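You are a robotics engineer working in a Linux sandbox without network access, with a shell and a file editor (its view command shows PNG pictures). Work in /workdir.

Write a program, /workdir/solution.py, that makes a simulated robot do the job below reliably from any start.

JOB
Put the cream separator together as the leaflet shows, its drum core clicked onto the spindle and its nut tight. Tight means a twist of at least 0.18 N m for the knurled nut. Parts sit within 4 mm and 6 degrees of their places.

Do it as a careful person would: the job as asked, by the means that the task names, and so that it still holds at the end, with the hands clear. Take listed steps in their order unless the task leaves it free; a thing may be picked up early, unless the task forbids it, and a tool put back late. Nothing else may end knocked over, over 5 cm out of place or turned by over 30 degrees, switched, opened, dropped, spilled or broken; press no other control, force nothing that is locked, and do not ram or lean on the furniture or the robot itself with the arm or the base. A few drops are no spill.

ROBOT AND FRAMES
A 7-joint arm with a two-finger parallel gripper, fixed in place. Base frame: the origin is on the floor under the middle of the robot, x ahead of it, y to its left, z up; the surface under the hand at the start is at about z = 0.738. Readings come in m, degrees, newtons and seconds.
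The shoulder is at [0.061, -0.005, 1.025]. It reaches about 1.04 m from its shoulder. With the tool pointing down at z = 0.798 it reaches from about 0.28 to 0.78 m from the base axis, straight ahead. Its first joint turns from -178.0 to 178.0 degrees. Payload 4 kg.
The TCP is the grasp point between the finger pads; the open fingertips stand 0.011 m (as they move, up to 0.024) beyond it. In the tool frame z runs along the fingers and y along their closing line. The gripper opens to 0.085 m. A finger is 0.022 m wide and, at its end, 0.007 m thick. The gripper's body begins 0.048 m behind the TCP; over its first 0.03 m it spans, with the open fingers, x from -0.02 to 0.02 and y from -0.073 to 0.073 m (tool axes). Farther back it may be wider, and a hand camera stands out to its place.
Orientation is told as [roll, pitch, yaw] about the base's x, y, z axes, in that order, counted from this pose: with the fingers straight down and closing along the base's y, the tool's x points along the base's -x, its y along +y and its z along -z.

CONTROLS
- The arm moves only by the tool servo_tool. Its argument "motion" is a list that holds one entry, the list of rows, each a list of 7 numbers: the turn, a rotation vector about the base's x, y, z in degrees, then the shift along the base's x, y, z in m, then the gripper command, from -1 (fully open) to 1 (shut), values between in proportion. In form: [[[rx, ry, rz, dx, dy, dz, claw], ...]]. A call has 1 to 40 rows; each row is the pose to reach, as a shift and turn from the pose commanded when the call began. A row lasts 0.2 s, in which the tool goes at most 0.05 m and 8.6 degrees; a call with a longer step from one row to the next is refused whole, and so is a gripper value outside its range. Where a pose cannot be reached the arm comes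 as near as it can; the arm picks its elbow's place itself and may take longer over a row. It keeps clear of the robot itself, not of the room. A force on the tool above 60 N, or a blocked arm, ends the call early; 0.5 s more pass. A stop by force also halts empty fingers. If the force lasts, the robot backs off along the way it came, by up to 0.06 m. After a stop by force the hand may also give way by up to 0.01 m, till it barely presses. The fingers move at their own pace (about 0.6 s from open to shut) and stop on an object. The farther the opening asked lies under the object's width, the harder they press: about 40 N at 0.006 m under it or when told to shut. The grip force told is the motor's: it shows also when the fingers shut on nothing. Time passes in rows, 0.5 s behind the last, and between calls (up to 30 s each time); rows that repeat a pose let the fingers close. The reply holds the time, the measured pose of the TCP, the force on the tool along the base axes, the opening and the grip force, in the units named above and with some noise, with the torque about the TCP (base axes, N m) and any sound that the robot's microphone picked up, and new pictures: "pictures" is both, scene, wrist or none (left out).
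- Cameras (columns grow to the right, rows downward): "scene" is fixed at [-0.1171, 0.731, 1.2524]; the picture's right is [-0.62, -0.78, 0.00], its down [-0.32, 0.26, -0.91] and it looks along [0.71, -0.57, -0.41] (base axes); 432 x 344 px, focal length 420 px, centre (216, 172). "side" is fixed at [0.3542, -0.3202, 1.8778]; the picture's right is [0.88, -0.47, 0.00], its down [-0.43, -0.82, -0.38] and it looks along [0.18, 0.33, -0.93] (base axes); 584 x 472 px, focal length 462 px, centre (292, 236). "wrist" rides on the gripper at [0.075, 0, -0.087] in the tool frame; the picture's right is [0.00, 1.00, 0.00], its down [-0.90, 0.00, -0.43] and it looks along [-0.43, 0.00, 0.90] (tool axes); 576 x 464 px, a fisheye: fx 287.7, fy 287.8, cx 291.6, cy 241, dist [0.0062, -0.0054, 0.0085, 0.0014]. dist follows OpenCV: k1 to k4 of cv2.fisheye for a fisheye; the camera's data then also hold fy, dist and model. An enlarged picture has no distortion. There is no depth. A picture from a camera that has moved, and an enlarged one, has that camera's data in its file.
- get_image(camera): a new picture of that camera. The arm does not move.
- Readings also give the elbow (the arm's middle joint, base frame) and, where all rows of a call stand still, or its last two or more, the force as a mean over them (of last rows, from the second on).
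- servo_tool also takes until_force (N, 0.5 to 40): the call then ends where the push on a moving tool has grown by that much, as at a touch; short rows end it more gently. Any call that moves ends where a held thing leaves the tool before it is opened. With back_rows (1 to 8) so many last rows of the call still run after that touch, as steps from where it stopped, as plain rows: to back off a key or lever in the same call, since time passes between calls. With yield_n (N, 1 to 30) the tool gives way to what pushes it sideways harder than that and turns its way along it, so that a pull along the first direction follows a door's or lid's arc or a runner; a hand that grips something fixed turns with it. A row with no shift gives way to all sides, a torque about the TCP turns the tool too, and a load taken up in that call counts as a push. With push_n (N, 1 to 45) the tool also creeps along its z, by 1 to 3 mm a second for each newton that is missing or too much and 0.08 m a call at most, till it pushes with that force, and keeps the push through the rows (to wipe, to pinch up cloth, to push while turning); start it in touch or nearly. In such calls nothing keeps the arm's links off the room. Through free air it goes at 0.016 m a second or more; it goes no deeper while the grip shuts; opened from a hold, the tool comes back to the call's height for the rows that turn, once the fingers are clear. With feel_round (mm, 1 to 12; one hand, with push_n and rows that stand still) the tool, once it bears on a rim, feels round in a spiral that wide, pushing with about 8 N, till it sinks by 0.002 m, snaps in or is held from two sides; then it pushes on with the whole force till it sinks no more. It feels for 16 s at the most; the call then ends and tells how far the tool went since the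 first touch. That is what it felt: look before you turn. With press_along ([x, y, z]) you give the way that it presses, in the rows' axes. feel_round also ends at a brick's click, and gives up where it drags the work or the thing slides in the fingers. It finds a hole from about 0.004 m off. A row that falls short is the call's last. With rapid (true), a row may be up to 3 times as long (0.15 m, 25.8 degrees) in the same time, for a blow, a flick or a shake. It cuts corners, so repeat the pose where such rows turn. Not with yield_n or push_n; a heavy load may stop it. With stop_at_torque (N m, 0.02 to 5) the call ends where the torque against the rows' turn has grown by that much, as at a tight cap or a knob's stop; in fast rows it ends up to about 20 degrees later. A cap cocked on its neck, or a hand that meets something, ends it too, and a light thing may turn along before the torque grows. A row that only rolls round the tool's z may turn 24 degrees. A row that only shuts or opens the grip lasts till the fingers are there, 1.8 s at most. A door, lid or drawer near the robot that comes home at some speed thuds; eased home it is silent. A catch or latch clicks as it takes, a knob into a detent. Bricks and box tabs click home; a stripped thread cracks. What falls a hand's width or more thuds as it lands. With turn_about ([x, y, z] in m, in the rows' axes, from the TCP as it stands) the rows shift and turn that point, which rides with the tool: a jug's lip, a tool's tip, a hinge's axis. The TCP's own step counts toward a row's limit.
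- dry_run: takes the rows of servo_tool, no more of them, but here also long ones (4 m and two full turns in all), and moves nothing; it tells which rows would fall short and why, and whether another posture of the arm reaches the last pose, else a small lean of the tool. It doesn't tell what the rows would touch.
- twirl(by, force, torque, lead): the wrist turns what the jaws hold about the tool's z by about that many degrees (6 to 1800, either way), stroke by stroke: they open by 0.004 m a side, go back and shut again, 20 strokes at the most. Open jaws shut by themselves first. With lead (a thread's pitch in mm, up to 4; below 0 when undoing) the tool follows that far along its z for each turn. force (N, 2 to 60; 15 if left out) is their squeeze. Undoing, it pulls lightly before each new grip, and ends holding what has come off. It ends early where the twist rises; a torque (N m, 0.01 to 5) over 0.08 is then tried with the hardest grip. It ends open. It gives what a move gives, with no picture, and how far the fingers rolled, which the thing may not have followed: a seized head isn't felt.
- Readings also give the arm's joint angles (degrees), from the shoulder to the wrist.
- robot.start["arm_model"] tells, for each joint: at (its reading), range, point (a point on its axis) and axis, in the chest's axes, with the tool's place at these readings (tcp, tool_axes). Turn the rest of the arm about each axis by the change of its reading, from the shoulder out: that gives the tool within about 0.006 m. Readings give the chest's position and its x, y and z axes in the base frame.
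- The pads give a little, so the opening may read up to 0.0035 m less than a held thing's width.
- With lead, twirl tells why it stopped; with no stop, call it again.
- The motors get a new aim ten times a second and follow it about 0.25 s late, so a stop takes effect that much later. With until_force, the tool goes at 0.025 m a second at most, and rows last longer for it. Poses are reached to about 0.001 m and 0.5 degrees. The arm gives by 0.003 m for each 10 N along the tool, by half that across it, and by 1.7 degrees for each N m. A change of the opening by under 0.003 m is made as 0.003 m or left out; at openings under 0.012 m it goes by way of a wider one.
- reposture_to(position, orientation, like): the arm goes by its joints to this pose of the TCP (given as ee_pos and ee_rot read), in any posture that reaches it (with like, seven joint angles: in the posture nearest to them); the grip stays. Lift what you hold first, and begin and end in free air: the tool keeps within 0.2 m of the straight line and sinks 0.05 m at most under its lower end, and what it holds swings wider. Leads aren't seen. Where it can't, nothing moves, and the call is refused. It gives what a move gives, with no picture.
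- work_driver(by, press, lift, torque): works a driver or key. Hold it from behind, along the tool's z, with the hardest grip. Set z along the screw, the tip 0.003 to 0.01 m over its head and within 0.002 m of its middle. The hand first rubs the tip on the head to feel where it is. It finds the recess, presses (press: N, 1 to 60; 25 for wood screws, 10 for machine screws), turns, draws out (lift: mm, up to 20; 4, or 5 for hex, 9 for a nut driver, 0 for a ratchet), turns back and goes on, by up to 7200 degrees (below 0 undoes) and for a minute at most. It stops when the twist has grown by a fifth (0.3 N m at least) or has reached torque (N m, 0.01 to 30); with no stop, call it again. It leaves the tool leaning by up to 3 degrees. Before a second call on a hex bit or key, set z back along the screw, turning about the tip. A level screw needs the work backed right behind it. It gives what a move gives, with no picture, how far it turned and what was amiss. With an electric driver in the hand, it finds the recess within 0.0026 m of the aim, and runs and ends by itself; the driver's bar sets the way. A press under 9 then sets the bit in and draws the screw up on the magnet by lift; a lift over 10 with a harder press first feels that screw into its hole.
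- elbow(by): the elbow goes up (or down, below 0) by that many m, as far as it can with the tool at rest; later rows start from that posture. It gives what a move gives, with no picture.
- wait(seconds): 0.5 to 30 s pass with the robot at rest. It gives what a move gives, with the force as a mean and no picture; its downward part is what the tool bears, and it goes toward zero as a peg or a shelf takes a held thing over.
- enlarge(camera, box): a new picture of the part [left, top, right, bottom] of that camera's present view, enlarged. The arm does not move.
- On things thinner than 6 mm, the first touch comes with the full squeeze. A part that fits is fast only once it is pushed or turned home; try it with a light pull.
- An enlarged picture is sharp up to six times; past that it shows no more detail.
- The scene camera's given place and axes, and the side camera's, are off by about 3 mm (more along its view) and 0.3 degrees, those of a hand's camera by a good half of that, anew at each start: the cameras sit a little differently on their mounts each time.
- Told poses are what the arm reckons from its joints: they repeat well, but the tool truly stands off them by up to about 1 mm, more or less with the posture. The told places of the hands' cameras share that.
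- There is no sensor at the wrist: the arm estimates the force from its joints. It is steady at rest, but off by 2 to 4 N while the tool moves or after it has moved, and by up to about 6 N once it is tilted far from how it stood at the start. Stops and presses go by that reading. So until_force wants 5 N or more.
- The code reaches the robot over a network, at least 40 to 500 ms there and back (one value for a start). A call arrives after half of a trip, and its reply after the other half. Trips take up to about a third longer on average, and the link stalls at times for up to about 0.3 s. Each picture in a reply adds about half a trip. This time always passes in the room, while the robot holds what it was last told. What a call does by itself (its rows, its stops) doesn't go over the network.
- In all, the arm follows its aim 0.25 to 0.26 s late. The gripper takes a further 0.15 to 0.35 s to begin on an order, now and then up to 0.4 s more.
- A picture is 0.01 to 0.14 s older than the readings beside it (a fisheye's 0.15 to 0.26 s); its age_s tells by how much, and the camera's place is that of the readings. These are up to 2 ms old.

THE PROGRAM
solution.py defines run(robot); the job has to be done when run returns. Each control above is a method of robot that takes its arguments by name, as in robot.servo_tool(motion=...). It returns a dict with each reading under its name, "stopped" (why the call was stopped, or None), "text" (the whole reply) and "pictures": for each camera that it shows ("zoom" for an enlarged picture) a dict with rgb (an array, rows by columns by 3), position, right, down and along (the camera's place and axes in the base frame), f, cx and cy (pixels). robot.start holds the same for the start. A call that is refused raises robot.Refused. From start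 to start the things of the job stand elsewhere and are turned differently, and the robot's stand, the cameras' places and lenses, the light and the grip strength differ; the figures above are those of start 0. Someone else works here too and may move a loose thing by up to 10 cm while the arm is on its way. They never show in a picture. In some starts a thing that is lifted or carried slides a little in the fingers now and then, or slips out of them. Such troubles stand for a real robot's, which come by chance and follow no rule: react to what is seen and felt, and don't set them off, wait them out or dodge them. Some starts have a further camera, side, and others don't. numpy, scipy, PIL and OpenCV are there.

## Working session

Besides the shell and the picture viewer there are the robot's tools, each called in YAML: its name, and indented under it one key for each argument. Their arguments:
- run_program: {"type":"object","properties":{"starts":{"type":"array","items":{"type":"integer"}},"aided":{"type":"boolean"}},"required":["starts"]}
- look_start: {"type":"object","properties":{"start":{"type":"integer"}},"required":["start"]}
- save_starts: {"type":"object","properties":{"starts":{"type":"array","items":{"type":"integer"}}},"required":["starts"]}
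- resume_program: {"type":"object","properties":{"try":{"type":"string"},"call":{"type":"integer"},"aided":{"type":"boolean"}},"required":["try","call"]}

Start 0 reads:
t: 0.0
ee_pos: [0.423, 0.2386, 1.0731]
ee_rot: [0.0, 0.0, 0.0]
contact_force: [0.0, 0.0, 0.0]
ft_torque: [0.0, 0.0, 0.0]
gripper_width: 0.0852
finger_force: 0.0
joint angles: [14.1, 19.3, -27.5, 80.4, 8.9, 82.5, 138.5]
elbow: [0.194, 0.027, 1.4231]
chest position: [0.0, -0.0001, 1.0246]
chest axes: [[1.0, 0.0001, 0.0], [-0.0001, 1.0, 0.0], [0.0, 0.0, 1.0]]
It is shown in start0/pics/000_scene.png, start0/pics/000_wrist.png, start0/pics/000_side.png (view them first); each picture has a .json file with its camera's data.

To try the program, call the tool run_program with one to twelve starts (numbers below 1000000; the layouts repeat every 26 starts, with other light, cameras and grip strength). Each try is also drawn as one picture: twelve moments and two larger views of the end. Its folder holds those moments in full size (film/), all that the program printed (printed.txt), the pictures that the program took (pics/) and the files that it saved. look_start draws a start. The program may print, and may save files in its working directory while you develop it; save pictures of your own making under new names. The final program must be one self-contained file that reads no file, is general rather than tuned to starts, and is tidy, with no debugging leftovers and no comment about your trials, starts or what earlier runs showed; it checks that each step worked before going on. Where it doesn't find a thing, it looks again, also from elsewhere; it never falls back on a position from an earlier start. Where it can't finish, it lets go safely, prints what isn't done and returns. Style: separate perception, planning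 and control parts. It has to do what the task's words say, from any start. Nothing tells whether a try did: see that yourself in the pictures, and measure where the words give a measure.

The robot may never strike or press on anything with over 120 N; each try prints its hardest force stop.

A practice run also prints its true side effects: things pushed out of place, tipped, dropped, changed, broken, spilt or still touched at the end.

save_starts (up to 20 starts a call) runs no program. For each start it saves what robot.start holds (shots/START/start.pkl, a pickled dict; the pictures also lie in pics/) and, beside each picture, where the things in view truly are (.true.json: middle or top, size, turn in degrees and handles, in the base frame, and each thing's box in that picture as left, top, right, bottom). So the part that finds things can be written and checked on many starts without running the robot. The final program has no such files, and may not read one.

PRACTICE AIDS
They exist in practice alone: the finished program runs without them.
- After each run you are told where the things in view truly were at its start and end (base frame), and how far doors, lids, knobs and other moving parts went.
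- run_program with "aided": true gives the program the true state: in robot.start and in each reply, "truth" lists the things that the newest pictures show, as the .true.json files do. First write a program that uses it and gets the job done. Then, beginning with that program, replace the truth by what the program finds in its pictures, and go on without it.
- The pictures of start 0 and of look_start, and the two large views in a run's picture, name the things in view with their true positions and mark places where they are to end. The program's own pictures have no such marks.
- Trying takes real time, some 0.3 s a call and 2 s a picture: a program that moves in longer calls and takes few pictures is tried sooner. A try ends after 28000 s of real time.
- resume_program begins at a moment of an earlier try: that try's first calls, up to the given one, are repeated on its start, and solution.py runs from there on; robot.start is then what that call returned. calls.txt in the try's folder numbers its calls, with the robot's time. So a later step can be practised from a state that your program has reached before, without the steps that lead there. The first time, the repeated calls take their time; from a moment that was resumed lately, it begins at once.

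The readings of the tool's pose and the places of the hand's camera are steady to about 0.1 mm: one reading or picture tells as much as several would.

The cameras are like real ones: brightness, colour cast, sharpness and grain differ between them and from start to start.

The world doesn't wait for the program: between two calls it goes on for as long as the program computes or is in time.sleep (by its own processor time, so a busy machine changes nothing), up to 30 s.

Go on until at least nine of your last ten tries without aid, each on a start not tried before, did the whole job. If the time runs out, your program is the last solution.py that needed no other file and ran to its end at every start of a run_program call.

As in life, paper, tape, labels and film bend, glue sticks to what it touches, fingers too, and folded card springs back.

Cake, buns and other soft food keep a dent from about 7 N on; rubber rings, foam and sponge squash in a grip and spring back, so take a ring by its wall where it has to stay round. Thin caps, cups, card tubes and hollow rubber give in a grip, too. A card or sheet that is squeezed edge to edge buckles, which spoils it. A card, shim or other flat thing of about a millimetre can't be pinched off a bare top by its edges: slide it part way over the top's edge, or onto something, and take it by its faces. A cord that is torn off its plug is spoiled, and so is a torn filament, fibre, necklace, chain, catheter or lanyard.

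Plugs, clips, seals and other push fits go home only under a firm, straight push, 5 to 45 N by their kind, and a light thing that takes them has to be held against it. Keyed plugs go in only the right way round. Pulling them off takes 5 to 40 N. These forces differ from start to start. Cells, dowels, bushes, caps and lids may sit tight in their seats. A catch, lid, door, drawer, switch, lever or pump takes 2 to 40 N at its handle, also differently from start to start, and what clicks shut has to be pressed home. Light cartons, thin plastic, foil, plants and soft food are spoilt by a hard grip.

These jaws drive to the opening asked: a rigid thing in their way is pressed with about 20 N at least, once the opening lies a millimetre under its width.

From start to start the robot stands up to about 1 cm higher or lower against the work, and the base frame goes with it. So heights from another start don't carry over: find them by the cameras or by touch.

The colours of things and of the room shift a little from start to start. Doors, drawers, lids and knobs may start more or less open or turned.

```bash
cd /workdir; ls -laR . | head -50; cat start0/pics/*.json; nproc; free -g
```

```text
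.:
total 16
drwxr-xr-x  4 agent agent 4096 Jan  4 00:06 .
drwxr-xr-x 22 root  root  4096 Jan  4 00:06 ..
drwxr-xr-x  2 agent agent 4096 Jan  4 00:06 pics
drwxr-xr-x  3 agent agent 4096 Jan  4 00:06 start0

./pics:
total 8
drwxr-xr-x 2 agent agent 4096 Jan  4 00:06 .
drwxr-xr-x 4 agent agent 4096 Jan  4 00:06 ..

./start0:
total 12
drwxr-xr-x 3 agent agent 4096 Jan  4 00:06 .
drwxr-xr-x 4 agent agent 4096 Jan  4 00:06 ..
drwxr-xr-x 2 agent agent 4096 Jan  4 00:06 pics

./start0/pics:
total 1176
drwxr-xr-x 2 agent agent   4096 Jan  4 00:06 .
drwxr-xr-x 3 agent agent   4096 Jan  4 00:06 ..
-rw-r--r-- 1 agent agent    199 Jan  1  1970 000_scene.json
-rw-r--r-- 1 agent agent 269604 Jan  1  1970 000_scene.png
-rw-r--r-- 1 agent agent    197 Jan  1  1970 000_side.json
-rw-r--r-- 1 agent agent 521954 Jan  1  1970 000_side.png
-rw-r--r-- 1 agent agent    273 Jan  1  1970 000_wrist.json
-rw-r--r-- 1 agent agent 388903 Jan  1  1970 000_wrist.png
{"position": [-0.1171, 0.731, 1.2524], "right": [-0.6247, -0.7809, 0.0], "down": [-0.3199, 0.2559, -0.9122], "along": [0.7123, -0.5699, -0.4097], "f": 419.5, "cx": 216.0, "cy": 172.0, "age_s": 0.125}{"position": [0.3542, -0.3202, 1.8778], "right": [0.8833, -0.4688, 0.0], "down": [-0.4342, -0.8181, -0.377], "along": [0.1768, 0.333, -0.9262], "f": 462.2, "cx": 292.0, "cy": 236.0, "age_s": 0.098}{"position": [0.3484, 0.2386, 1.1609], "right": [-0.0007, 1.0, -0.0006], "down": [0.9027, 0.0009, 0.4304], "along": [0.4304, -0.0002, -0.9027], "f": 287.7, "cx": 291.6, "cy": 241.0, "fy": 287.8, "dist": [0.0062, -0.0054, 0.0085, 0.0014], "model": "fisheye", "age_s": 0.242}2
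               total        used        free      shared  buff/cache   available
Mem:               3           0           3           0           0           3
Swap:              0           0           0
```

View /workdir/start0/pics/000_scene.png

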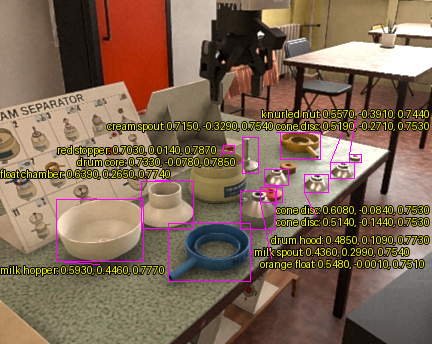

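View /workdir/start0/pics/000_wrist.png

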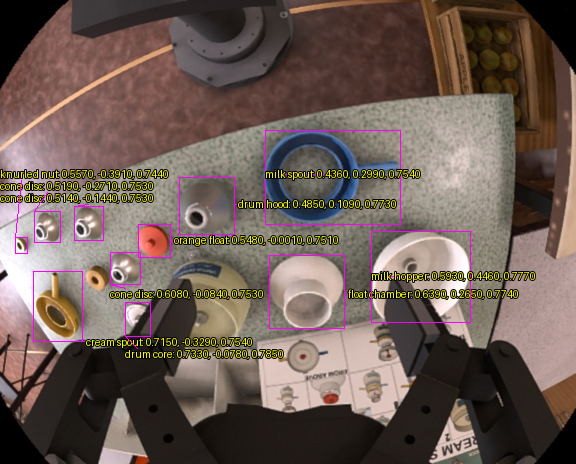

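View /workdir/start0/pics/000_side.png

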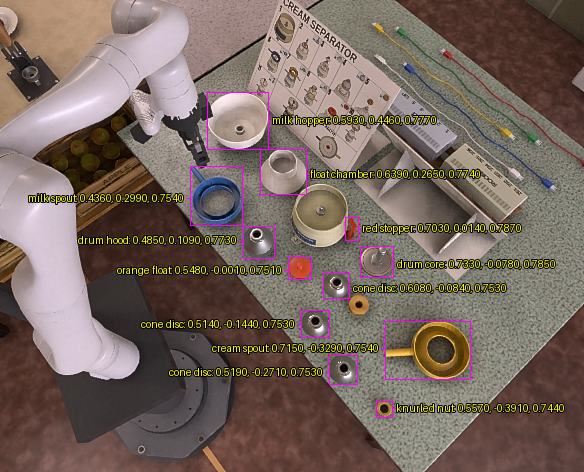

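save_starts:
  starts: [0,1,2,3,4,5,6,7,8,9,10,11,12,13,14,15,16,17,18,19]

```text
shots/0: start.pkl, pics/000_scene.true.json, pics/000_wrist.true.json, pics/000_side.true.json
shots/1: start.pkl, pics/000_scene.true.json, pics/000_wrist.true.json, pics/000_side.true.json
shots/2: start.pkl, pics/000_scene.true.json, pics/000_wrist.true.json, pics/000_side.true.json
shots/3: start.pkl, pics/000_scene.true.json, pics/000_wrist.true.json, pics/000_side.true.json
shots/4: start.pkl, pics/000_scene.true.json, pics/000_wrist.true.json, pics/000_side.true.json
shots/5: start.pkl, pics/000_scene.true.json, pics/000_wrist.true.json, pics/000_side.true.json
shots/6: start.pkl, pics/000_scene.true.json, pics/000_wrist.true.json, pics/000_side.true.json
shots/7: start.pkl, pics/000_scene.true.json, pics/000_wrist.true.json, pics/000_side.true.json
shots/8: start.pkl, pics/000_scene.true.json, pics/000_wrist.true.json, pics/000_side.true.json
shots/9: start.pkl, pics/000_scene.true.json, pics/000_wrist.true.json, pics/000_side.true.json
shots/10: start.pkl, pics/000_scene.true.json, pics/000_wrist.true.json, pics/000_side.true.json
shots/11: start.pkl, pics/000_scene.true.json, pics/000_wrist.true.json, pics/000_side.true.json
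shots/12: start.pkl, pics/000_scene.true.json, pics/000_wrist.true.json, pics/000_side.true.json
shots/13: start.pkl, pics/000_scene.true.json, pics/000_wrist.true.json, pics/000_side.true.json
shots/14: start.pkl, pics/000_scene.true.json, pics/000_wrist.true.json, pics/000_side.true.json
shots/15: start.pkl, pics/000_scene.true.json, pics/000_wrist.true.json, pics/000_side.true.json
shots/16: start.pkl, pics/000_scene.true.json, pics/000_wrist.true.json, pics/000_side.true.json
shots/17: start.pkl, pics/000_scene.true.json, pics/000_wrist.true.json, pics/000_side.true.json
shots/18: start.pkl, pics/000_scene.true.json, pics/000_wrist.true.json, pics/000_side.true.json
shots/19: start.pkl, pics/000_scene.true.json, pics/000_wrist.true.json, pics/000_side.true.json
```

save_starts:
  starts: [20,21,22,23,24,25]

```text
shots/20: start.pkl, pics/000_scene.true.json, pics/000_wrist.true.json, pics/000_side.true.json
shots/21: start.pkl, pics/000_scene.true.json, pics/000_wrist.true.json, pics/000_side.true.json
shots/22: start.pkl, pics/000_scene.true.json, pics/000_wrist.true.json, pics/000_side.true.json
shots/23: start.pkl, pics/000_scene.true.json, pics/000_wrist.true.json, pics/000_side.true.json
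shots/24: start.pkl, pics/000_scene.true.json, pics/000_wrist.true.json, pics/000_side.true.json
shots/25: start.pkl, pics/000_scene.true.json, pics/000_wrist.true.json, pics/000_side.true.json
```

```bash
cd /workdir; ls -R shots/0; cat shots/0/pics/000_side.true.json; echo; python3 -c "
import pickle
d=pickle.load(open('shots/0/start.pkl','rb'))
for k,v in d.items():
    if k=='pictures':
        for c,p in v.items(): print(c,{a:(b if a!='rgb' else b.shape) for a,b in p.items()})
    else: print(k,v)
"; python3 -V; python3 -c "
import cv2,scipy,numpy;print(cv2.__version__,scipy.__version__,numpy.__version__)"; pip list 2>/dev/null; which gcc g++ cc
```

```text
shots/0:
pics
start.pkl

shots/0/pics:
000_scene.json
000_scene.png
000_scene.true.json
000_side.json
000_side.png
000_side.true.json
000_wrist.json
000_wrist.png
000_wrist.true.json
{"time_s": 0.0, "things": [{"name": "cone disc", "centre": [0.608, -0.084, 0.753], "size": [0.07, 0.066, 0.03], "yaw": -152.0, "tilt": 0, "foot_top_z": [0.738, 0.768], "box": [323, 273, 349, 298]}, {"name": "cone disc", "centre": [0.514, -0.144, 0.753], "size": [0.07, 0.066, 0.03], "yaw": -18.0, "tilt": 0, "foot_top_z": [0.738, 0.768], "box": [301, 310, 329, 337]}, {"name": "cone disc", "centre": [0.519, -0.271, 0.753], "size": [0.07, 0.066, 0.03], "yaw": 125.0, "tilt": 0, "foot_top_z": [0.738, 0.768], "box": [329, 355, 357, 384]}, {"name": "drum hood", "centre": [0.485, 0.109, 0.773], "size": [0.081, 0.081, 0.069], "yaw": 96.0, "tilt": 0, "foot_top_z": [0.738, 0.807], "box": [243, 226, 274, 258]}, {"name": "milk spout", "centre": [0.436, 0.299, 0.754], "size": [0.196, 0.133, 0.032], "yaw": 98.0, "tilt": 0, "foot_top_z": [0.738, 0.77], "box": [190, 166, 242, 225]}, {"name": "cream spout", "centre": [0.715, -0.329, 0.754], "size": [0.196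, 0.133, 0.032], "yaw": 155.0, "tilt": 0, "foot_top_z": [0.738, 0.77], "box": [385, 321, 470, 379]}, {"name": "float chamber", "centre": [0.639, 0.265, 0.774], "size": [0.133, 0.133, 0.072], "yaw": -76.0, "tilt": 0, "foot_top_z": [0.738, 0.81], "box": [260, 149, 306, 194]}, {"name": "orange float", "centre": [0.548, -0.001, 0.751], "size": [0.058, 0.058, 0.026], "yaw": -80.0, "tilt": 0, "foot_top_z": [0.738, 0.764], "box": [288, 257, 311, 279]}, {"name": "milk hopper", "centre": [0.593, 0.446, 0.777], "size": [0.172, 0.172, 0.078], "yaw": -77.0, "tilt": 0, "foot_top_z": [0.738, 0.816], "box": [207, 92, 268, 149]}, {"name": "red stopper", "centre": [0.703, 0.014, 0.787], "size": [0.032, 0.025, 0.098], "yaw": -92.0, "tilt": 0, "foot_top_z": [0.738, 0.836], "box": [345, 217, 358, 240]}, {"name": "drum core", "centre": [0.733, -0.078, 0.785], "size": [0.084, 0.08, 0.093], "yaw": -93.0, "tilt": 0, "foot_top_z": [0.738, 0.831], "box": [360, 246, 393, 277]}, {"name": "knurled nut", "centre": [0.557, -0.391, 0.744], "size": [0.035, 0.033, 0.012], "yaw": 144.0, "tilt": 0, "foot_top_z": [0.738, 0.75], "box": [376, 401, 392, 417]}]}
stopped None
text t: 0.0
ee_pos: [0.423, 0.2386, 1.0731]
ee_rot: [0.0, 0.0, 0.0]
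contact_force: [0.0, 0.0, 0.0]
ft_torque: [0.0, 0.0, 0.0]
gripper_width: 0.0852
finger_force: 0.0
joint angles: [14.1, 19.3, -27.5, 80.4, 8.9, 82.5, 138.5]
elbow: [0.194, 0.027, 1.4231]
chest position: [0.0, -0.0001, 1.0246]
chest axes: [[1.0, 0.0001, 0.0], [-0.0001, 1.0, 0.0], [0.0, 0.0, 1.0]]
t 0.0
ee_pos [0.423, 0.2386, 1.0731]
ee_rot [0.0, 0.0, 0.0]
contact_force [0.0, 0.0, 0.0]
ft_torque [0.0, 0.0, 0.0]
gripper_width 0.0852
finger_force 0.0
joint angles [14.1, 19.3, -27.5, 80.4, 8.9, 82.5, 138.5]
elbow [0.194, 0.027, 1.4231]
chest position [0.0, -0.0001, 1.0246]
chest axes [[1.0, 0.0001, 0.0], [-0.0001, 1.0, 0.0], [0.0, 0.0, 1.0]]
scene {'position': array([-0.1171,  0.731 ,  1.2524]), 'right': array([-0.6247, -0.7809,  0.    ]), 'down': array([-0.3199,  0.2559, -0.9122]), 'along': array([ 0.7123, -0.5699, -0.4097]), 'f': 419.5, 'cx': 216.0, 'cy': 172.0, 'age_s': 0.125, 'rgb': (344, 432, 3)}
wrist {'position': array([0.3484, 0.2386, 1.1609]), 'right': array([-7.e-04,  1.e+00, -6.e-04]), 'down': array([9.027e-01, 9.000e-04, 4.304e-01]), 'along': array([ 4.304e-01, -2.000e-04, -9.027e-01]), 'f': 287.7, 'cx': 291.6, 'cy': 241.0, 'fy': 287.8, 'dist': array([ 0.0062, -0.0054,  0.0085,  0.0014]), 'model': 'fisheye', 'age_s': 0.242, 'rgb': (464, 576, 3)}
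side {'position': array([ 0.3542, -0.3202,  1.8778]), 'right': array([ 0.8833, -0.4688,  0.    ]), 'down': array([-0.4342, -0.8181, -0.377 ]), 'along': array([ 0.1768,  0.333 , -0.9262]), 'f': 462.2, 'cx': 292.0, 'cy': 236.0, 'age_s': 0.098, 'rgb': (472, 584, 3)}
arm_model {'at': [14.08, 19.32, -27.55, 80.36, 8.89, 82.47, 138.53], 'range': [[-175.0, 175.0], [-126.0, 126.0], [-175.0, 175.0], [2.0, 145.0], [-175.0, 175.0], [-117.0, 117.0], [-175.0, 175.0]], 'point': [[0.06, 0.0, -0.1284], [0.0613, -0.0052, 0.0], [0.1304, 0.0055, 0.1985], [0.1938, 0.0273, 0.398], [0.3446, 0.1689, 0.3717], [0.4232, 0.2386, 0.3578], [0.4231, 0.2387, 0.1903]], 'axis': [[0.0, 0.0, 1.0], [-0.2433, 0.9699, 0.0], [-0.321, -0.0805, -0.9437], [-0.6391, 0.7538, 0.153], [-0.7429, -0.6565, 0.1312], [-0.6622, 0.7493, -0.0002], [-0.0001, 0.0002, 1.0]], 'slides': [False, False, False, False, False, False, False], 'tcp': [0.4231, 0.2387, 0.0483], 'tool_axes': [[-1.0, 0.0, -0.0001], [0.0, 1.0, -0.0002], [0.0001, -0.0002, -1.0]]}
Python 3.13.15
4.12.0 1.16.1 2.3.5which: no gcc in (/usr/local/sbin:/usr/local/bin:/usr/sbin:/usr/bin:/sbin:/bin)
which: no g++ in (/usr/local/sbin:/usr/local/bin:/usr/sbin:/usr/bin:/sbin:/bin)
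which: no cc in (/usr/local/sbin:/usr/local/bin:/usr/sbin:/usr/bin:/sbin:/bin)
```

```bash
cd /workdir; mkdir -p my; python3 -c "
import pickle,json,cv2,numpy as np
for s in range(26):
    d=pickle.load(open(f'shots/{s}/start.pkl','rb'))
    print(s,d['ee_pos'],d['ee_rot'],d['joint angles'],d['chest position'],[(c,p['rgb'].shape[:2],p['f']) for c,p in d['pictures'].items()])
for cam in ['side','wrist','scene']:
  for k in range(3):
    ims=[]
    for s in range(9*k,9*k+9):
        im=cv2.imread(f'shots/{s%26}/pics/000_{cam}.png'); im=cv2.resize(im,(584,472)); cv2.putText(im,str(s),(5,25),0,1,(0,255,255),2); ims.append(im)
    cv2.imwrite(f'my/m_{cam}{k}.jpg',np.vstack([np.hstack(ims[i:i+3]) for i in (0,3,6)]))
"
```

```text
0 [0.423, 0.2386, 1.0731] [0.0, 0.0, 0.0] [14.1, 19.3, -27.5, 80.4, 8.9, 82.5, 138.5] [0.0, -0.0001, 1.0246] [('scene', (344, 432), 419.5), ('wrist', (464, 576), 287.7), ('side', (472, 584), 462.2)]
1 [0.4089, -0.2092, 1.1294] [0.1, 0.0, 0.0] [-11.8, 13.0, 26.0, 77.3, -5.8, 91.0, -142.9] [-0.0001, 0.0002, 1.0248] [('scene', (344, 432), 399.0), ('wrist', (464, 576), 287.7), ('side', (472, 584), 393.1)]
2 [0.4006, 0.2262, 1.0944] [0.0, 0.0, 0.0] [18.5, 14.4, -19.8, 81.9, 4.8, 84.6, 141.7] [0.0001, 0.0001, 1.0248] [('scene', (344, 432), 403.0), ('wrist', (464, 576), 287.7), ('side', (472, 584), 480.8)]
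3 [0.4678, 0.2767, 1.082] [0.0, 0.0, 0.0] [25.0, 26.1, -15.6, 67.0, 6.8, 87.7, 140.7] [-0.0002, 0.0001, 1.0246] [('scene', (344, 432), 439.7), ('wrist', (464, 576), 287.7), ('side', (472, 584), 648.4)]
4 [0.373, -0.2681, 1.1253] [0.0, 0.0, 0.0] [-28.5, 13.4, 16.6, 76.9, -3.8, 90.3, -135.4] [0.0002, 0.0001, 1.0248] [('scene', (344, 432), 397.4), ('wrist', (464, 576), 287.7), ('side', (472, 584), 560.9)]
5 [0.0351, 0.4585, 1.0547] [0.1, -0.1, -0.1] [95.9, 20.6, 4.2, 79.4, -1.4, 79.9, 88.3] [-0.0002, -0.0001, 1.0247] [('scene', (344, 432), 465.5), ('wrist', (464, 576), 287.7), ('side', (472, 584), 648.4)]
6 [0.4598, 0.0246, 1.0666] [0.1, -0.1, 0.1] [-45.2, 41.7, -94.4, 86.9, 41.8, 95.1, 134.1] [0.0002, -0.0001, 1.0249] [('scene', (344, 432), 472.6), ('wrist', (464, 576), 287.7), ('side', (472, 584), 567.2)]
7 [0.3502, 0.2983, 1.1053] [0.0, -0.1, 0.0] [46.1, 14.1, 0.6, 79.2, -0.1, 86.7, 134.5] [-0.0, -0.0, 1.0248] [('scene', (344, 432), 394.4), ('wrist', (464, 576), 287.7), ('side', (472, 584), 563.4)]
8 [0.4525, -0.0808, 1.0584] [0.0, 0.0, -0.1] [7.6, 13.1, 24.8, 90.2, -5.6, 78.0, -162.2] [0.0001, -0.0001, 1.0247] [('scene', (344, 432), 413.5), ('wrist', (464, 576), 287.7), ('side', (472, 584), 412.4)]
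9 [0.4597, -0.0163, 1.0725] [0.1, -0.1, 0.0] [124.4, -42.3, 80.8, 89.1, 42.0, 96.8, 139.3] [0.0001, -0.0, 1.0249] [('scene', (344, 432), 407.7), ('wrist', (464, 576), 287.7), ('side', (472, 584), 617.8)]
10 [0.3189, 0.3315, 1.0926] [0.0, 0.0, 0.0] [48.3, 15.0, -4.8, 80.4, 1.2, 84.6, 127.0] [-0.0002, 0.0001, 1.0247] [('scene', (344, 432), 410.5), ('wrist', (464, 576), 287.7), ('side', (472, 584), 502.5)]
11 [0.3015, 0.3471, 1.0987] [0.2, 0.2, 0.1] [58.2, 14.9, 4.6, 79.4, -1.4, 85.7, 126.5] [0.0, -0.0001, 1.025] [('scene', (344, 432), 472.6), ('wrist', (464, 576), 287.7), ('side', (472, 584), 484.5)]
12 [0.4341, 0.1524, 1.0648] [0.1, 0.1, 0.0] [-20.0, 23.4, -61.8, 86.5, 20.6, 82.5, 137.4] [0.0001, 0.0001, 1.0248] [('scene', (344, 432), 424.5), ('wrist', (464, 576), 287.7), ('side', (472, 584), 507.2)]
13 [0.2518, 0.3848, 1.0969] [0.0, 0.0, 0.0] [70.6, 15.9, 10.1, 78.4, -2.8, 85.9, 119.3] [0.0001, 0.0001, 1.0249] [('scene', (344, 432), 472.6), ('wrist', (464, 576), 287.7), ('side', (472, 584), 462.2)]
14 [0.0817, 0.4525, 1.0554] [0.0, 0.0, 0.0] [88.0, 19.9, 1.4, 80.2, -0.5, 79.9, 93.4] [-0.0002, 0.0, 1.0248] [('scene', (344, 432), 472.6), ('wrist', (464, 576), 287.7), ('side', (472, 584), 535.7)]
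15 [0.477, 0.0926, 1.076] [0.0, 0.0, 0.1] [-25.5, 26.1, -60.1, 80.6, 22.5, 86.0, 146.7] [0.0, 0.0001, 1.0249] [('scene', (344, 432), 328.1), ('wrist', (464, 576), 287.7), ('side', (472, 584), 422.9)]
16 [0.3721, 0.2699, 1.0356] [0.0, 0.0, 0.0] [30.9, 15.8, -12.8, 90.3, 3.6, 74.3, 135.8] [-0.0, -0.0001, 1.0247] [('scene', (344, 432), 364.5), ('wrist', (464, 576), 287.7), ('side', (472, 584), 555.6)]
17 [0.511, 0.1536, 1.03] [0.0, 0.0, 0.0] [-7.2, 29.9, -43.4, 77.9, 20.4, 80.1, 144.2] [-0.0, -0.0001, 1.025] [('scene', (344, 432), 472.6), ('wrist', (464, 576), 287.7), ('side', (472, 584), 617.6)]
18 [0.5372, -0.0825, 1.0324] [0.0, 0.0, 0.1] [15.5, 27.9, 41.8, 78.2, -18.4, 80.7, -154.1] [-0.0001, 0.0001, 1.025] [('scene', (344, 432), 394.6), ('wrist', (464, 576), 287.7), ('side', (472, 584), 546.7)]
19 [0.4587, -0.0719, 1.1034] [0.0, 0.0, -0.1] [17.7, 13.7, 37.3, 82.5, -8.3, 86.6, -160.8] [-0.0, 0.0, 1.0245] [('scene', (344, 432), 435.3), ('wrist', (464, 576), 287.7), ('side', (472, 584), 534.7)]
20 [0.4587, -0.0324, 1.0714] [0.1, -0.1, 0.0] [122.3, -43.0, 80.1, 89.3, 42.6, 97.1, 140.9] [0.0001, 0.0, 1.0249] [('scene', (344, 432), 384.0), ('wrist', (464, 576), 287.7), ('side', (472, 584), 584.5)]
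21 [0.4236, -0.1791, 1.1331] [0.0, 0.0, -0.1] [-4.1, 12.9, 29.8, 77.1, -6.4, 91.7, -147.0] [0.0, 0.0, 1.0247] [('scene', (344, 432), 407.2), ('wrist', (464, 576), 287.7), ('side', (472, 584), 545.0)]
22 [0.4304, 0.1621, 1.0622] [0.0, -0.1, 0.0] [-1.3, 16.1, -33.2, 87.5, 9.0, 79.1, 147.5] [0.0002, 0.0, 1.0248] [('scene', (344, 432), 419.9), ('wrist', (464, 576), 287.7), ('side', (472, 584), 648.4)]
23 [0.4578, 0.0408, 1.0763] [0.1, 0.0, -0.1] [-42.9, 39.6, -92.5, 85.3, 39.7, 95.3, 133.8] [-0.0001, 0.0001, 1.0246] [('scene', (344, 432), 412.0), ('wrist', (464, 576), 287.7), ('side', (472, 584), 582.2)]
24 [0.4514, 0.0874, 1.1042] [0.0, 0.0, 0.0] [-32.1, 24.3, -68.9, 80.7, 22.6, 90.1, 145.2] [-0.0, -0.0, 1.0247] [('scene', (344, 432), 410.5), ('wrist', (464, 576), 287.7), ('side', (472, 584), 648.4)]
25 [0.4544, 0.2989, 1.0271] [0.0, -0.1, 0.0] [32.8, 26.7, -6.9, 75.4, 3.2, 78.0, 140.4] [0.0001, -0.0, 1.0246] [('scene', (344, 432), 448.8), ('wrist', (464, 576), 287.7), ('side', (472, 584), 538.4)]
```

View /workdir/my/m_side0.jpg

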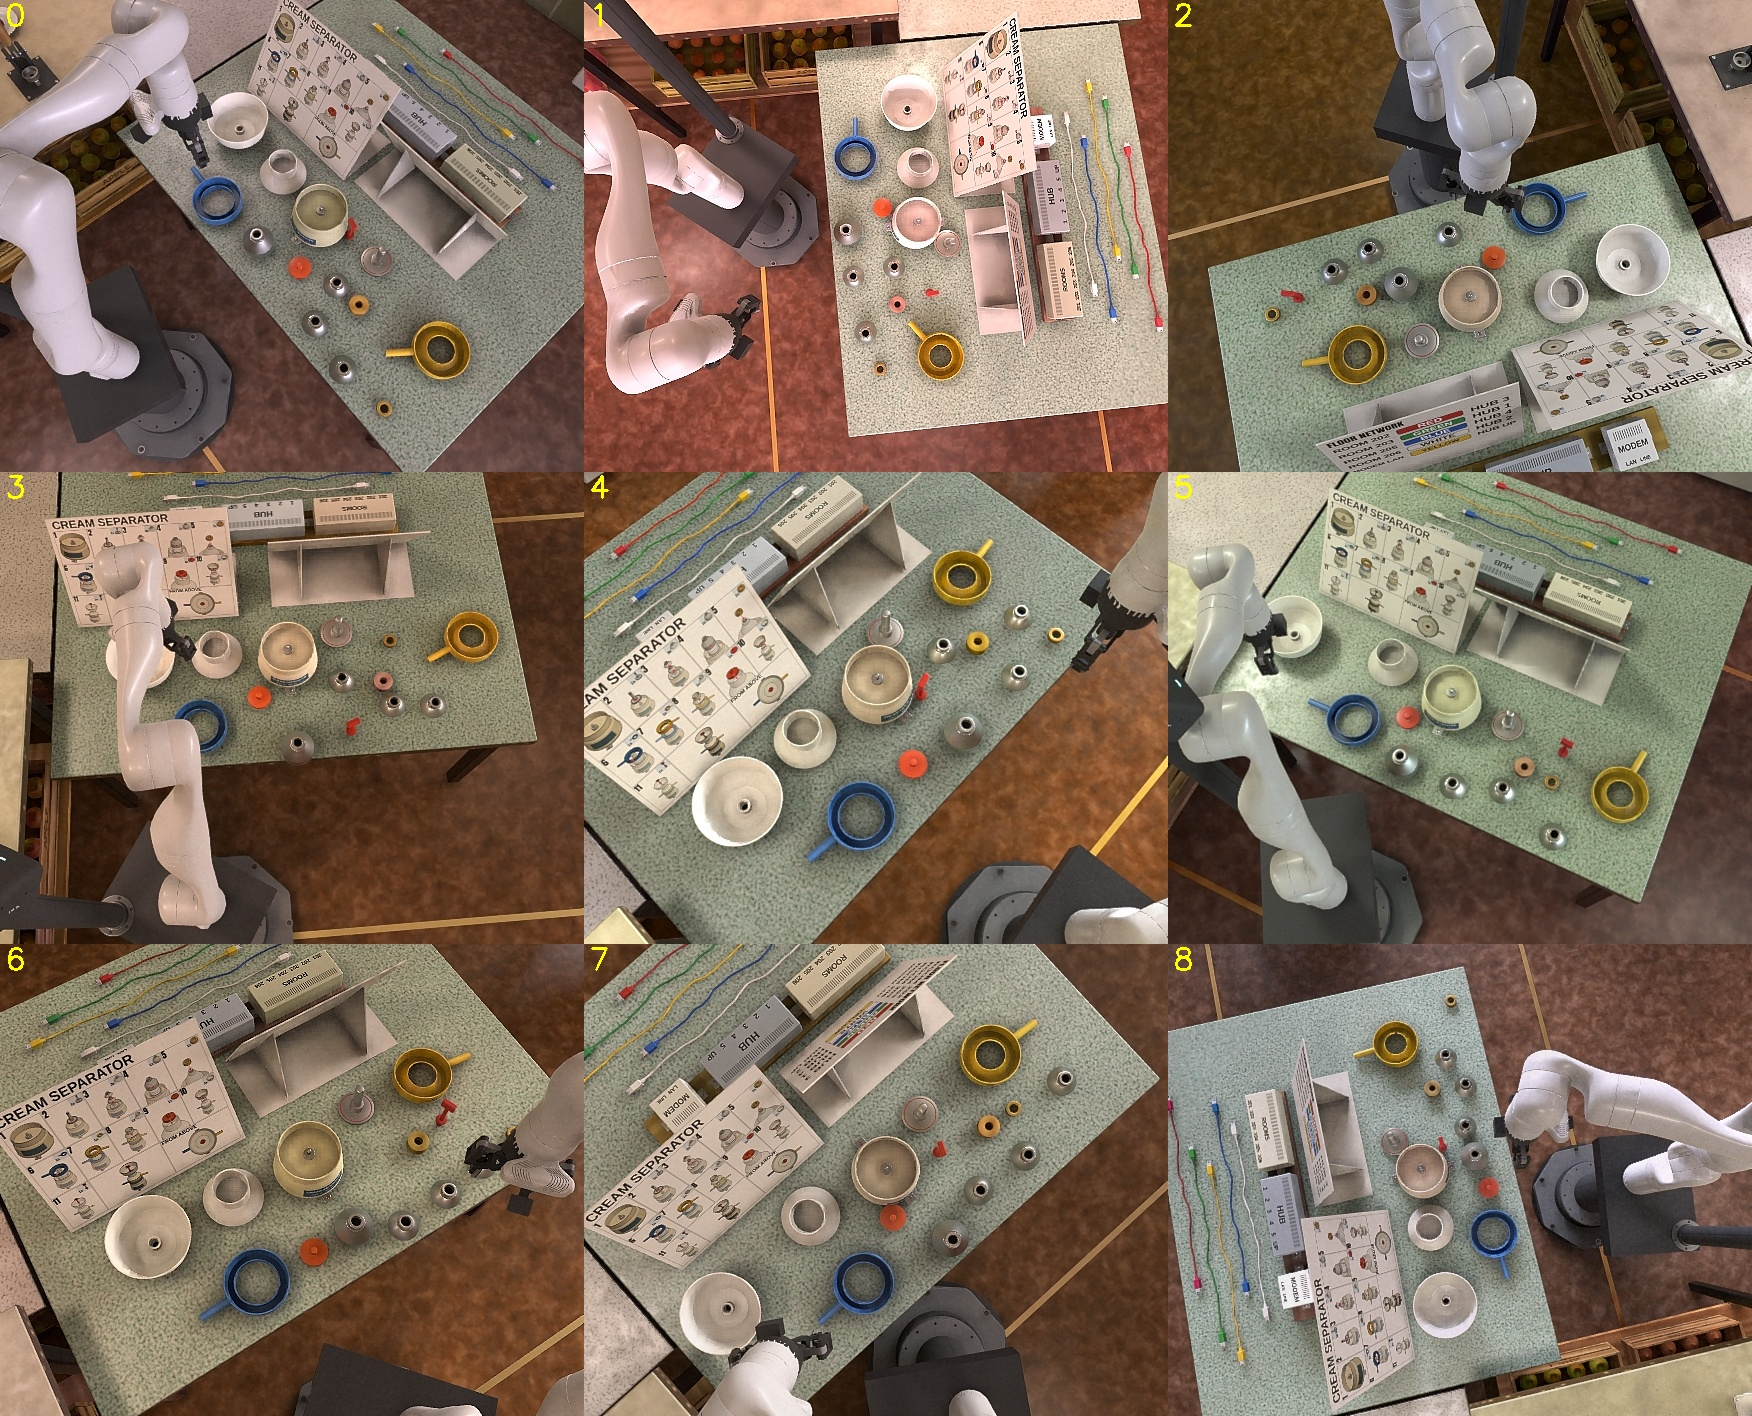

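```bash
cd /workdir; cat > solution.py <<'EOF'
import numpy as np
def run(robot):
    r=robot.enlarge(camera='scene',box=[0,80,150,240]); print(r['text']); print({k:v for k,v in r['pictures']['zoom'].items() if k!='rgb'})
    print(robot.start.get('truth'))
    r=robot.reposture_to(position=[0.60,0.33,1.02],orientation=[0,-20,0]); print(r['text'])
    r=robot.get_image(camera='wrist')
    print(r['text']); print(r.keys())
    r=robot.enlarge(camera='wrist',box=[150,100,450,340])
    print({k:v for k,v in r['pictures']['zoom'].items() if k!='rgb'})
    r=robot.enlarge(camera='side',box=[280,170,400,290])
    r=robot.enlarge(camera='scene',box=[180,120,280,220])
    r=robot.enlarge(camera='scene',box=[260,120,370,220])
    r=robot.enlarge(camera='scene',box=[50,160,260,290])
EOF
```

```text
(no output)
```

run_program:
  starts: [0]
  aided: true

```text
start 0: the program ran to its end; ended at 3 s after 8 calls; force stops 0; side effects: none; picture: runs/003_start0/film.png
truly, at the start (base frame, m): cone disc middle [0.608, -0.084, 0.753], turned -152.0 degrees; cone disc middle [0.514, -0.144, 0.753], turned -18.0 degrees; cone disc middle [0.519, -0.271, 0.753], turned 125.0 degrees; drum hood middle [0.485, 0.109, 0.773], turned 96.0 degrees; milk spout middle [0.436, 0.299, 0.754], turned 98.0 degrees; cream spout middle [0.715, -0.329, 0.754], turned 155.0 degrees; float chamber middle [0.639, 0.265, 0.774], turned -76.0 degrees; orange float middle [0.548, -0.001, 0.751], turned -80.0 degrees; milk hopper middle [0.593, 0.446, 0.777], turned -77.0 degrees; red stopper middle [0.703, 0.014, 0.787], turned -92.0 degrees; drum core middle [0.733, -0.078, 0.785], turned -93.0 degrees; knurled nut middle [0.557, -0.391, 0.744], turned 144.0 degrees
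truly, at the end (base frame, m): cone disc middle [0.608, -0.084, 0.753], turned -152.0 degrees; cone disc middle [0.514, -0.144, 0.753], turned -18.0 degrees; cone disc middle [0.519, -0.271, 0.753], turned 125.0 degrees; drum hood middle [0.485, 0.109, 0.773], turned 96.0 degrees; milk spout middle [0.436, 0.299, 0.754], turned 98.0 degrees; cream spout middle [0.715, -0.329, 0.754], turned 155.0 degrees; float chamber middle [0.639, 0.265, 0.774], turned -76.0 degrees; orange float middle [0.548, -0.001, 0.751], turned -80.0 degrees; milk hopper middle [0.593, 0.446, 0.777], turned -77.0 degrees; red stopper middle [0.703, 0.014, 0.787], turned -92.0 degrees; drum core middle [0.733, -0.078, 0.785], turned -93.0 degrees; knurled nut middle [0.557, -0.391, 0.744], turned 144.0 degrees; separator leaflet middle [0.821, 0.395, 0.871], turned -76.0 degrees
9, -0.9122]), 'along': array([ 0.7123, -0.5699, -0.4097]), 'f': 902.0, 'cx': 464.4, 'cy': 197.8, 'age_s': 0.115}
[{'name': 'cone disc', 'centre': [0.608, -0.084, 0.753], 'size': [0.07, 0.066, 0.03], 'yaw': -152.0, 'tilt': 0, 'foot_top_z': [0.738, 0.768]}, {'name': 'cone disc', 'centre': [0.514, -0.144, 0.753], 'size': [0.07, 0.066, 0.03], 'yaw': -18.0, 'tilt': 0, 'foot_top_z': [0.738, 0.768]}, {'name': 'cone disc', 'centre': [0.519, -0.271, 0.753], 'size': [0.07, 0.066, 0.03], 'yaw': 125.0, 'tilt': 0, 'foot_top_z': [0.738, 0.768]}, {'name': 'drum hood', 'centre': [0.485, 0.109, 0.773], 'size': [0.081, 0.081, 0.069], 'yaw': 96.0, 'tilt': 0, 'foot_top_z': [0.738, 0.807]}, {'name': 'milk spout', 'centre': [0.436, 0.299, 0.754], 'size': [0.196, 0.133, 0.032], 'yaw': 98.0, 'tilt': 0, 'foot_top_z': [0.738, 0.77]}, {'name': 'cream spout', 'centre': [0.715, -0.329, 0.754], 'size': [0.196, 0.133, 0.032], 'yaw': 155.0, 'tilt':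 0, 'foot_top_z': [0.738, 0.77]}, {'name': 'float chamber', 'centre': [0.639, 0.265, 0.774], 'size': [0.133, 0.133, 0.072], 'yaw': -76.0, 'tilt': 0, 'foot_top_z': [0.738, 0.81]}, {'name': 'orange float', 'centre': [0.548, -0.001, 0.751], 'size': [0.058, 0.058, 0.026], 'yaw': -80.0, 'tilt': 0, 'foot_top_z': [0.738, 0.764]}, {'name': 'milk hopper', 'centre': [0.593, 0.446, 0.777], 'size': [0.172, 0.172, 0.078], 'yaw': -77.0, 'tilt': 0, 'foot_top_z': [0.738, 0.816]}, {'name': 'red stopper', 'centre': [0.703, 0.014, 0.787], 'size': [0.032, 0.025, 0.098], 'yaw': -92.0, 'tilt': 0, 'foot_top_z': [0.738, 0.836]}, {'name': 'drum core', 'centre': [0.733, -0.078, 0.785], 'size': [0.084, 0.08, 0.093], 'yaw': -93.0, 'tilt': 0, 'foot_top_z': [0.738, 0.831]}, {'name': 'knurled nut', 'centre': [0.557, -0.391, 0.744], 'size': [0.035, 0.033, 0.012], 'yaw': 144.0, 'tilt': 0, 'foot_top_z': [0.738, 0.75]}]
t: 1.9
ee_pos: [0.6001, 0.3302, 1.0198]
ee_rot: [-0.2, -19.9, -0.1]
contact_force: [0.1, -0.1, -0.9]
ft_torque: [-0.1, -0.12, 0.2]
gripper_width: 0.0852
finger_force: 0.2
joint angles: [27.8, 35.9, -18.2, 66.1, 26.1, 66.1, 130.6]
elbow: [0.2791, 0.1089, 1.367]
chest position: [0.0, -0.0001, 1.0246]
chest axes: [[1.0, 0.0, 0.0], [0.0, 1.0, 0.0], [0.0, 0.0, 1.0]]
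taken
dict_keys(['stopped', 'text', 'taken', 'truth', 'pictures'])
{'position': array([0.4999, 0.3303, 1.0766]), 'right': array([ 0.0019,  1.    , -0.0022]), 'down': array([7.008e-01, 2.000e-04, 7.134e-01]), 'along': array([ 0.7134, -0.003 , -0.7008]), 'f': 456.2, 'cx': 268.0, 'cy': 333.3, 'age_s': 0.259}
```

```bash
cd /workdir; ls -R runs/003_start0; cat runs/003_start0/calls.txt; python3 -c "
import cv2,glob
for f in sorted(glob.glob('runs/003_start0/pics/*.png')): print(f,cv2.imread(f).shape)"
```

```text
runs/003_start0:
calls.txt
film
film.png
pics
printed.txt
solution.py

runs/003_start0/film:
00_0s.png
01_0s.png
02_0s.png
03_0s.png
04_0s.png
05_0s.png
06_3s.png
07_3s.png
08_3s.png
09_3s.png
10_3s.png
11_3s.png

runs/003_start0/pics:
000_scene.json
000_scene.png
000_side.json
000_side.png
000_wrist.json
000_wrist.png
001_zoom.json
001_zoom.png
003_wrist.json
003_wrist.png
004_zoom.json
004_zoom.png
005_zoom.json
005_zoom.png
006_zoom.json
006_zoom.png
007_zoom.json
007_zoom.png
008_zoom.json
008_zoom.png
1 0.1 s enlarge
2 1.9 s reposture_to
3 2.0 s get_image
4 2.2 s enlarge
5 2.4 s enlarge
6 2.6 s enlarge
7 2.8 s enlarge
8 3.0 s enlarge
runs/003_start0/pics/000_scene.png (344, 432, 3)
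runs/003_start0/pics/000_side.png (472, 584, 3)
runs/003_start0/pics/000_wrist.png (464, 576, 3)
runs/003_start0/pics/001_zoom.png (344, 432, 3)
runs/003_start0/pics/003_wrist.png (464, 576, 3)
runs/003_start0/pics/004_zoom.png (576, 576, 3)
runs/003_start0/pics/005_zoom.png (472, 584, 3)
runs/003_start0/pics/006_zoom.png (344, 432, 3)
runs/003_start0/pics/007_zoom.png (344, 432, 3)
runs/003_start0/pics/008_zoom.png (344, 432, 3)
```

View /workdir/runs/003_start0/film.png

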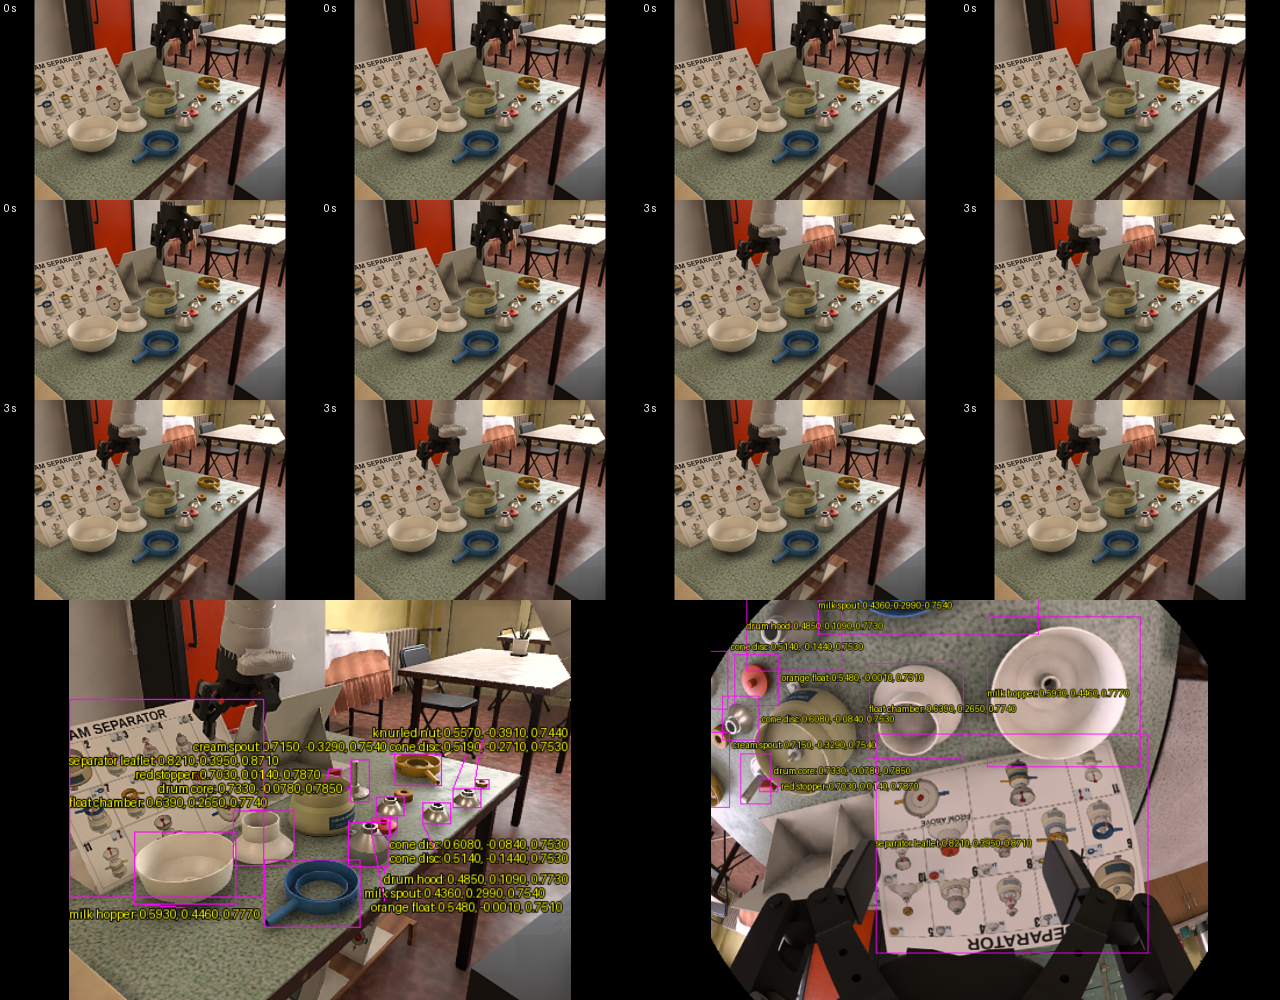

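```bash
cd /workdir; cat > solution.py <<'EOF'
import numpy as np
def run(robot):
    r=robot.reposture_to(position=[0.64,0.35,1.01],orientation=[0,-42,14]); print(r['text'])
    r=robot.get_image(camera='wrist')
    r=robot.enlarge(camera='wrist',box=[120,40,460,380])
    for y in (100,190):
      for x in (130,240,350):
        r=robot.enlarge(camera='wrist',box=[x-5,y,x+115,y+120])
EOF
```

```text
(no output)
```

run_program:
  starts: [0]
  aided: true

```text
start 0: the program ran to its end; ended at 5 s after 9 calls; force stops 0; side effects: none; picture: runs/004_start0/film.png
truly, at the start (base frame, m): cone disc middle [0.608, -0.084, 0.753], turned -152.0 degrees; cone disc middle [0.514, -0.144, 0.753], turned -18.0 degrees; cone disc middle [0.519, -0.271, 0.753], turned 125.0 degrees; drum hood middle [0.485, 0.109, 0.773], turned 96.0 degrees; milk spout middle [0.436, 0.299, 0.754], turned 98.0 degrees; cream spout middle [0.715, -0.329, 0.754], turned 155.0 degrees; float chamber middle [0.639, 0.265, 0.774], turned -76.0 degrees; orange float middle [0.548, -0.001, 0.751], turned -80.0 degrees; milk hopper middle [0.593, 0.446, 0.777], turned -77.0 degrees; red stopper middle [0.703, 0.014, 0.787], turned -92.0 degrees; drum core middle [0.733, -0.078, 0.785], turned -93.0 degrees; knurled nut middle [0.557, -0.391, 0.744], turned 144.0 degrees
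truly, at the end (base frame, m): cone disc middle [0.608, -0.084, 0.753], turned -152.0 degrees; cone disc middle [0.514, -0.144, 0.753], turned -18.0 degrees; cone disc middle [0.519, -0.271, 0.753], turned 125.0 degrees; drum hood middle [0.485, 0.109, 0.773], turned 96.0 degrees; milk spout middle [0.436, 0.299, 0.754], turned 98.0 degrees; cream spout middle [0.715, -0.329, 0.754], turned 155.0 degrees; float chamber middle [0.639, 0.265, 0.774], turned -76.0 degrees; orange float middle [0.548, -0.001, 0.751], turned -80.0 degrees; milk hopper middle [0.593, 0.446, 0.777], turned -77.0 degrees; red stopper middle [0.703, 0.014, 0.787], turned -92.0 degrees; drum core middle [0.733, -0.078, 0.785], turned -93.0 degrees; knurled nut middle [0.557, -0.391, 0.744], turned 144.0 degrees; separator leaflet middle [0.821, 0.395, 0.871], turned -76.0 degrees
t: 3.3
ee_pos: [0.6397, 0.3501, 1.0095]
ee_rot: [-0.2, -41.8, 13.9]
contact_force: [0.7, 1.1, 0.3]
ft_torque: [-0.17, -0.22, 0.04]
gripper_width: 0.0852
finger_force: 0.2
joint angles: [26.4, 31.2, -18.7, 88.4, 53.7, 33.3, 115.6]
elbow: [0.2561, 0.0909, 1.386]
chest position: [0.0, -0.0001, 1.0246]
chest axes: [[1.0, 0.0, 0.0], [0.0, 1.0, 0.0], [0.0, 0.0, 1.0]]
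```

```bash
cd /workdir; python3 -c "
import cv2,glob,numpy as np
f=sorted(glob.glob('runs/004_start0/pics/*zoom.png'))
ims=[cv2.imread(x) for x in f]
m=np.vstack([np.hstack(ims[1:4]),np.hstack(ims[4:7])])
cv2.imwrite('my/leaf.png',m[::-1,::-1])
cv2.imwrite('my/leaf0.png',cv2.resize(ims[0][::-1,::-1],None,fx=1.6,fy=1.6,interpolation=cv2.INTER_CUBIC))
"
```

```text
(no output)
```

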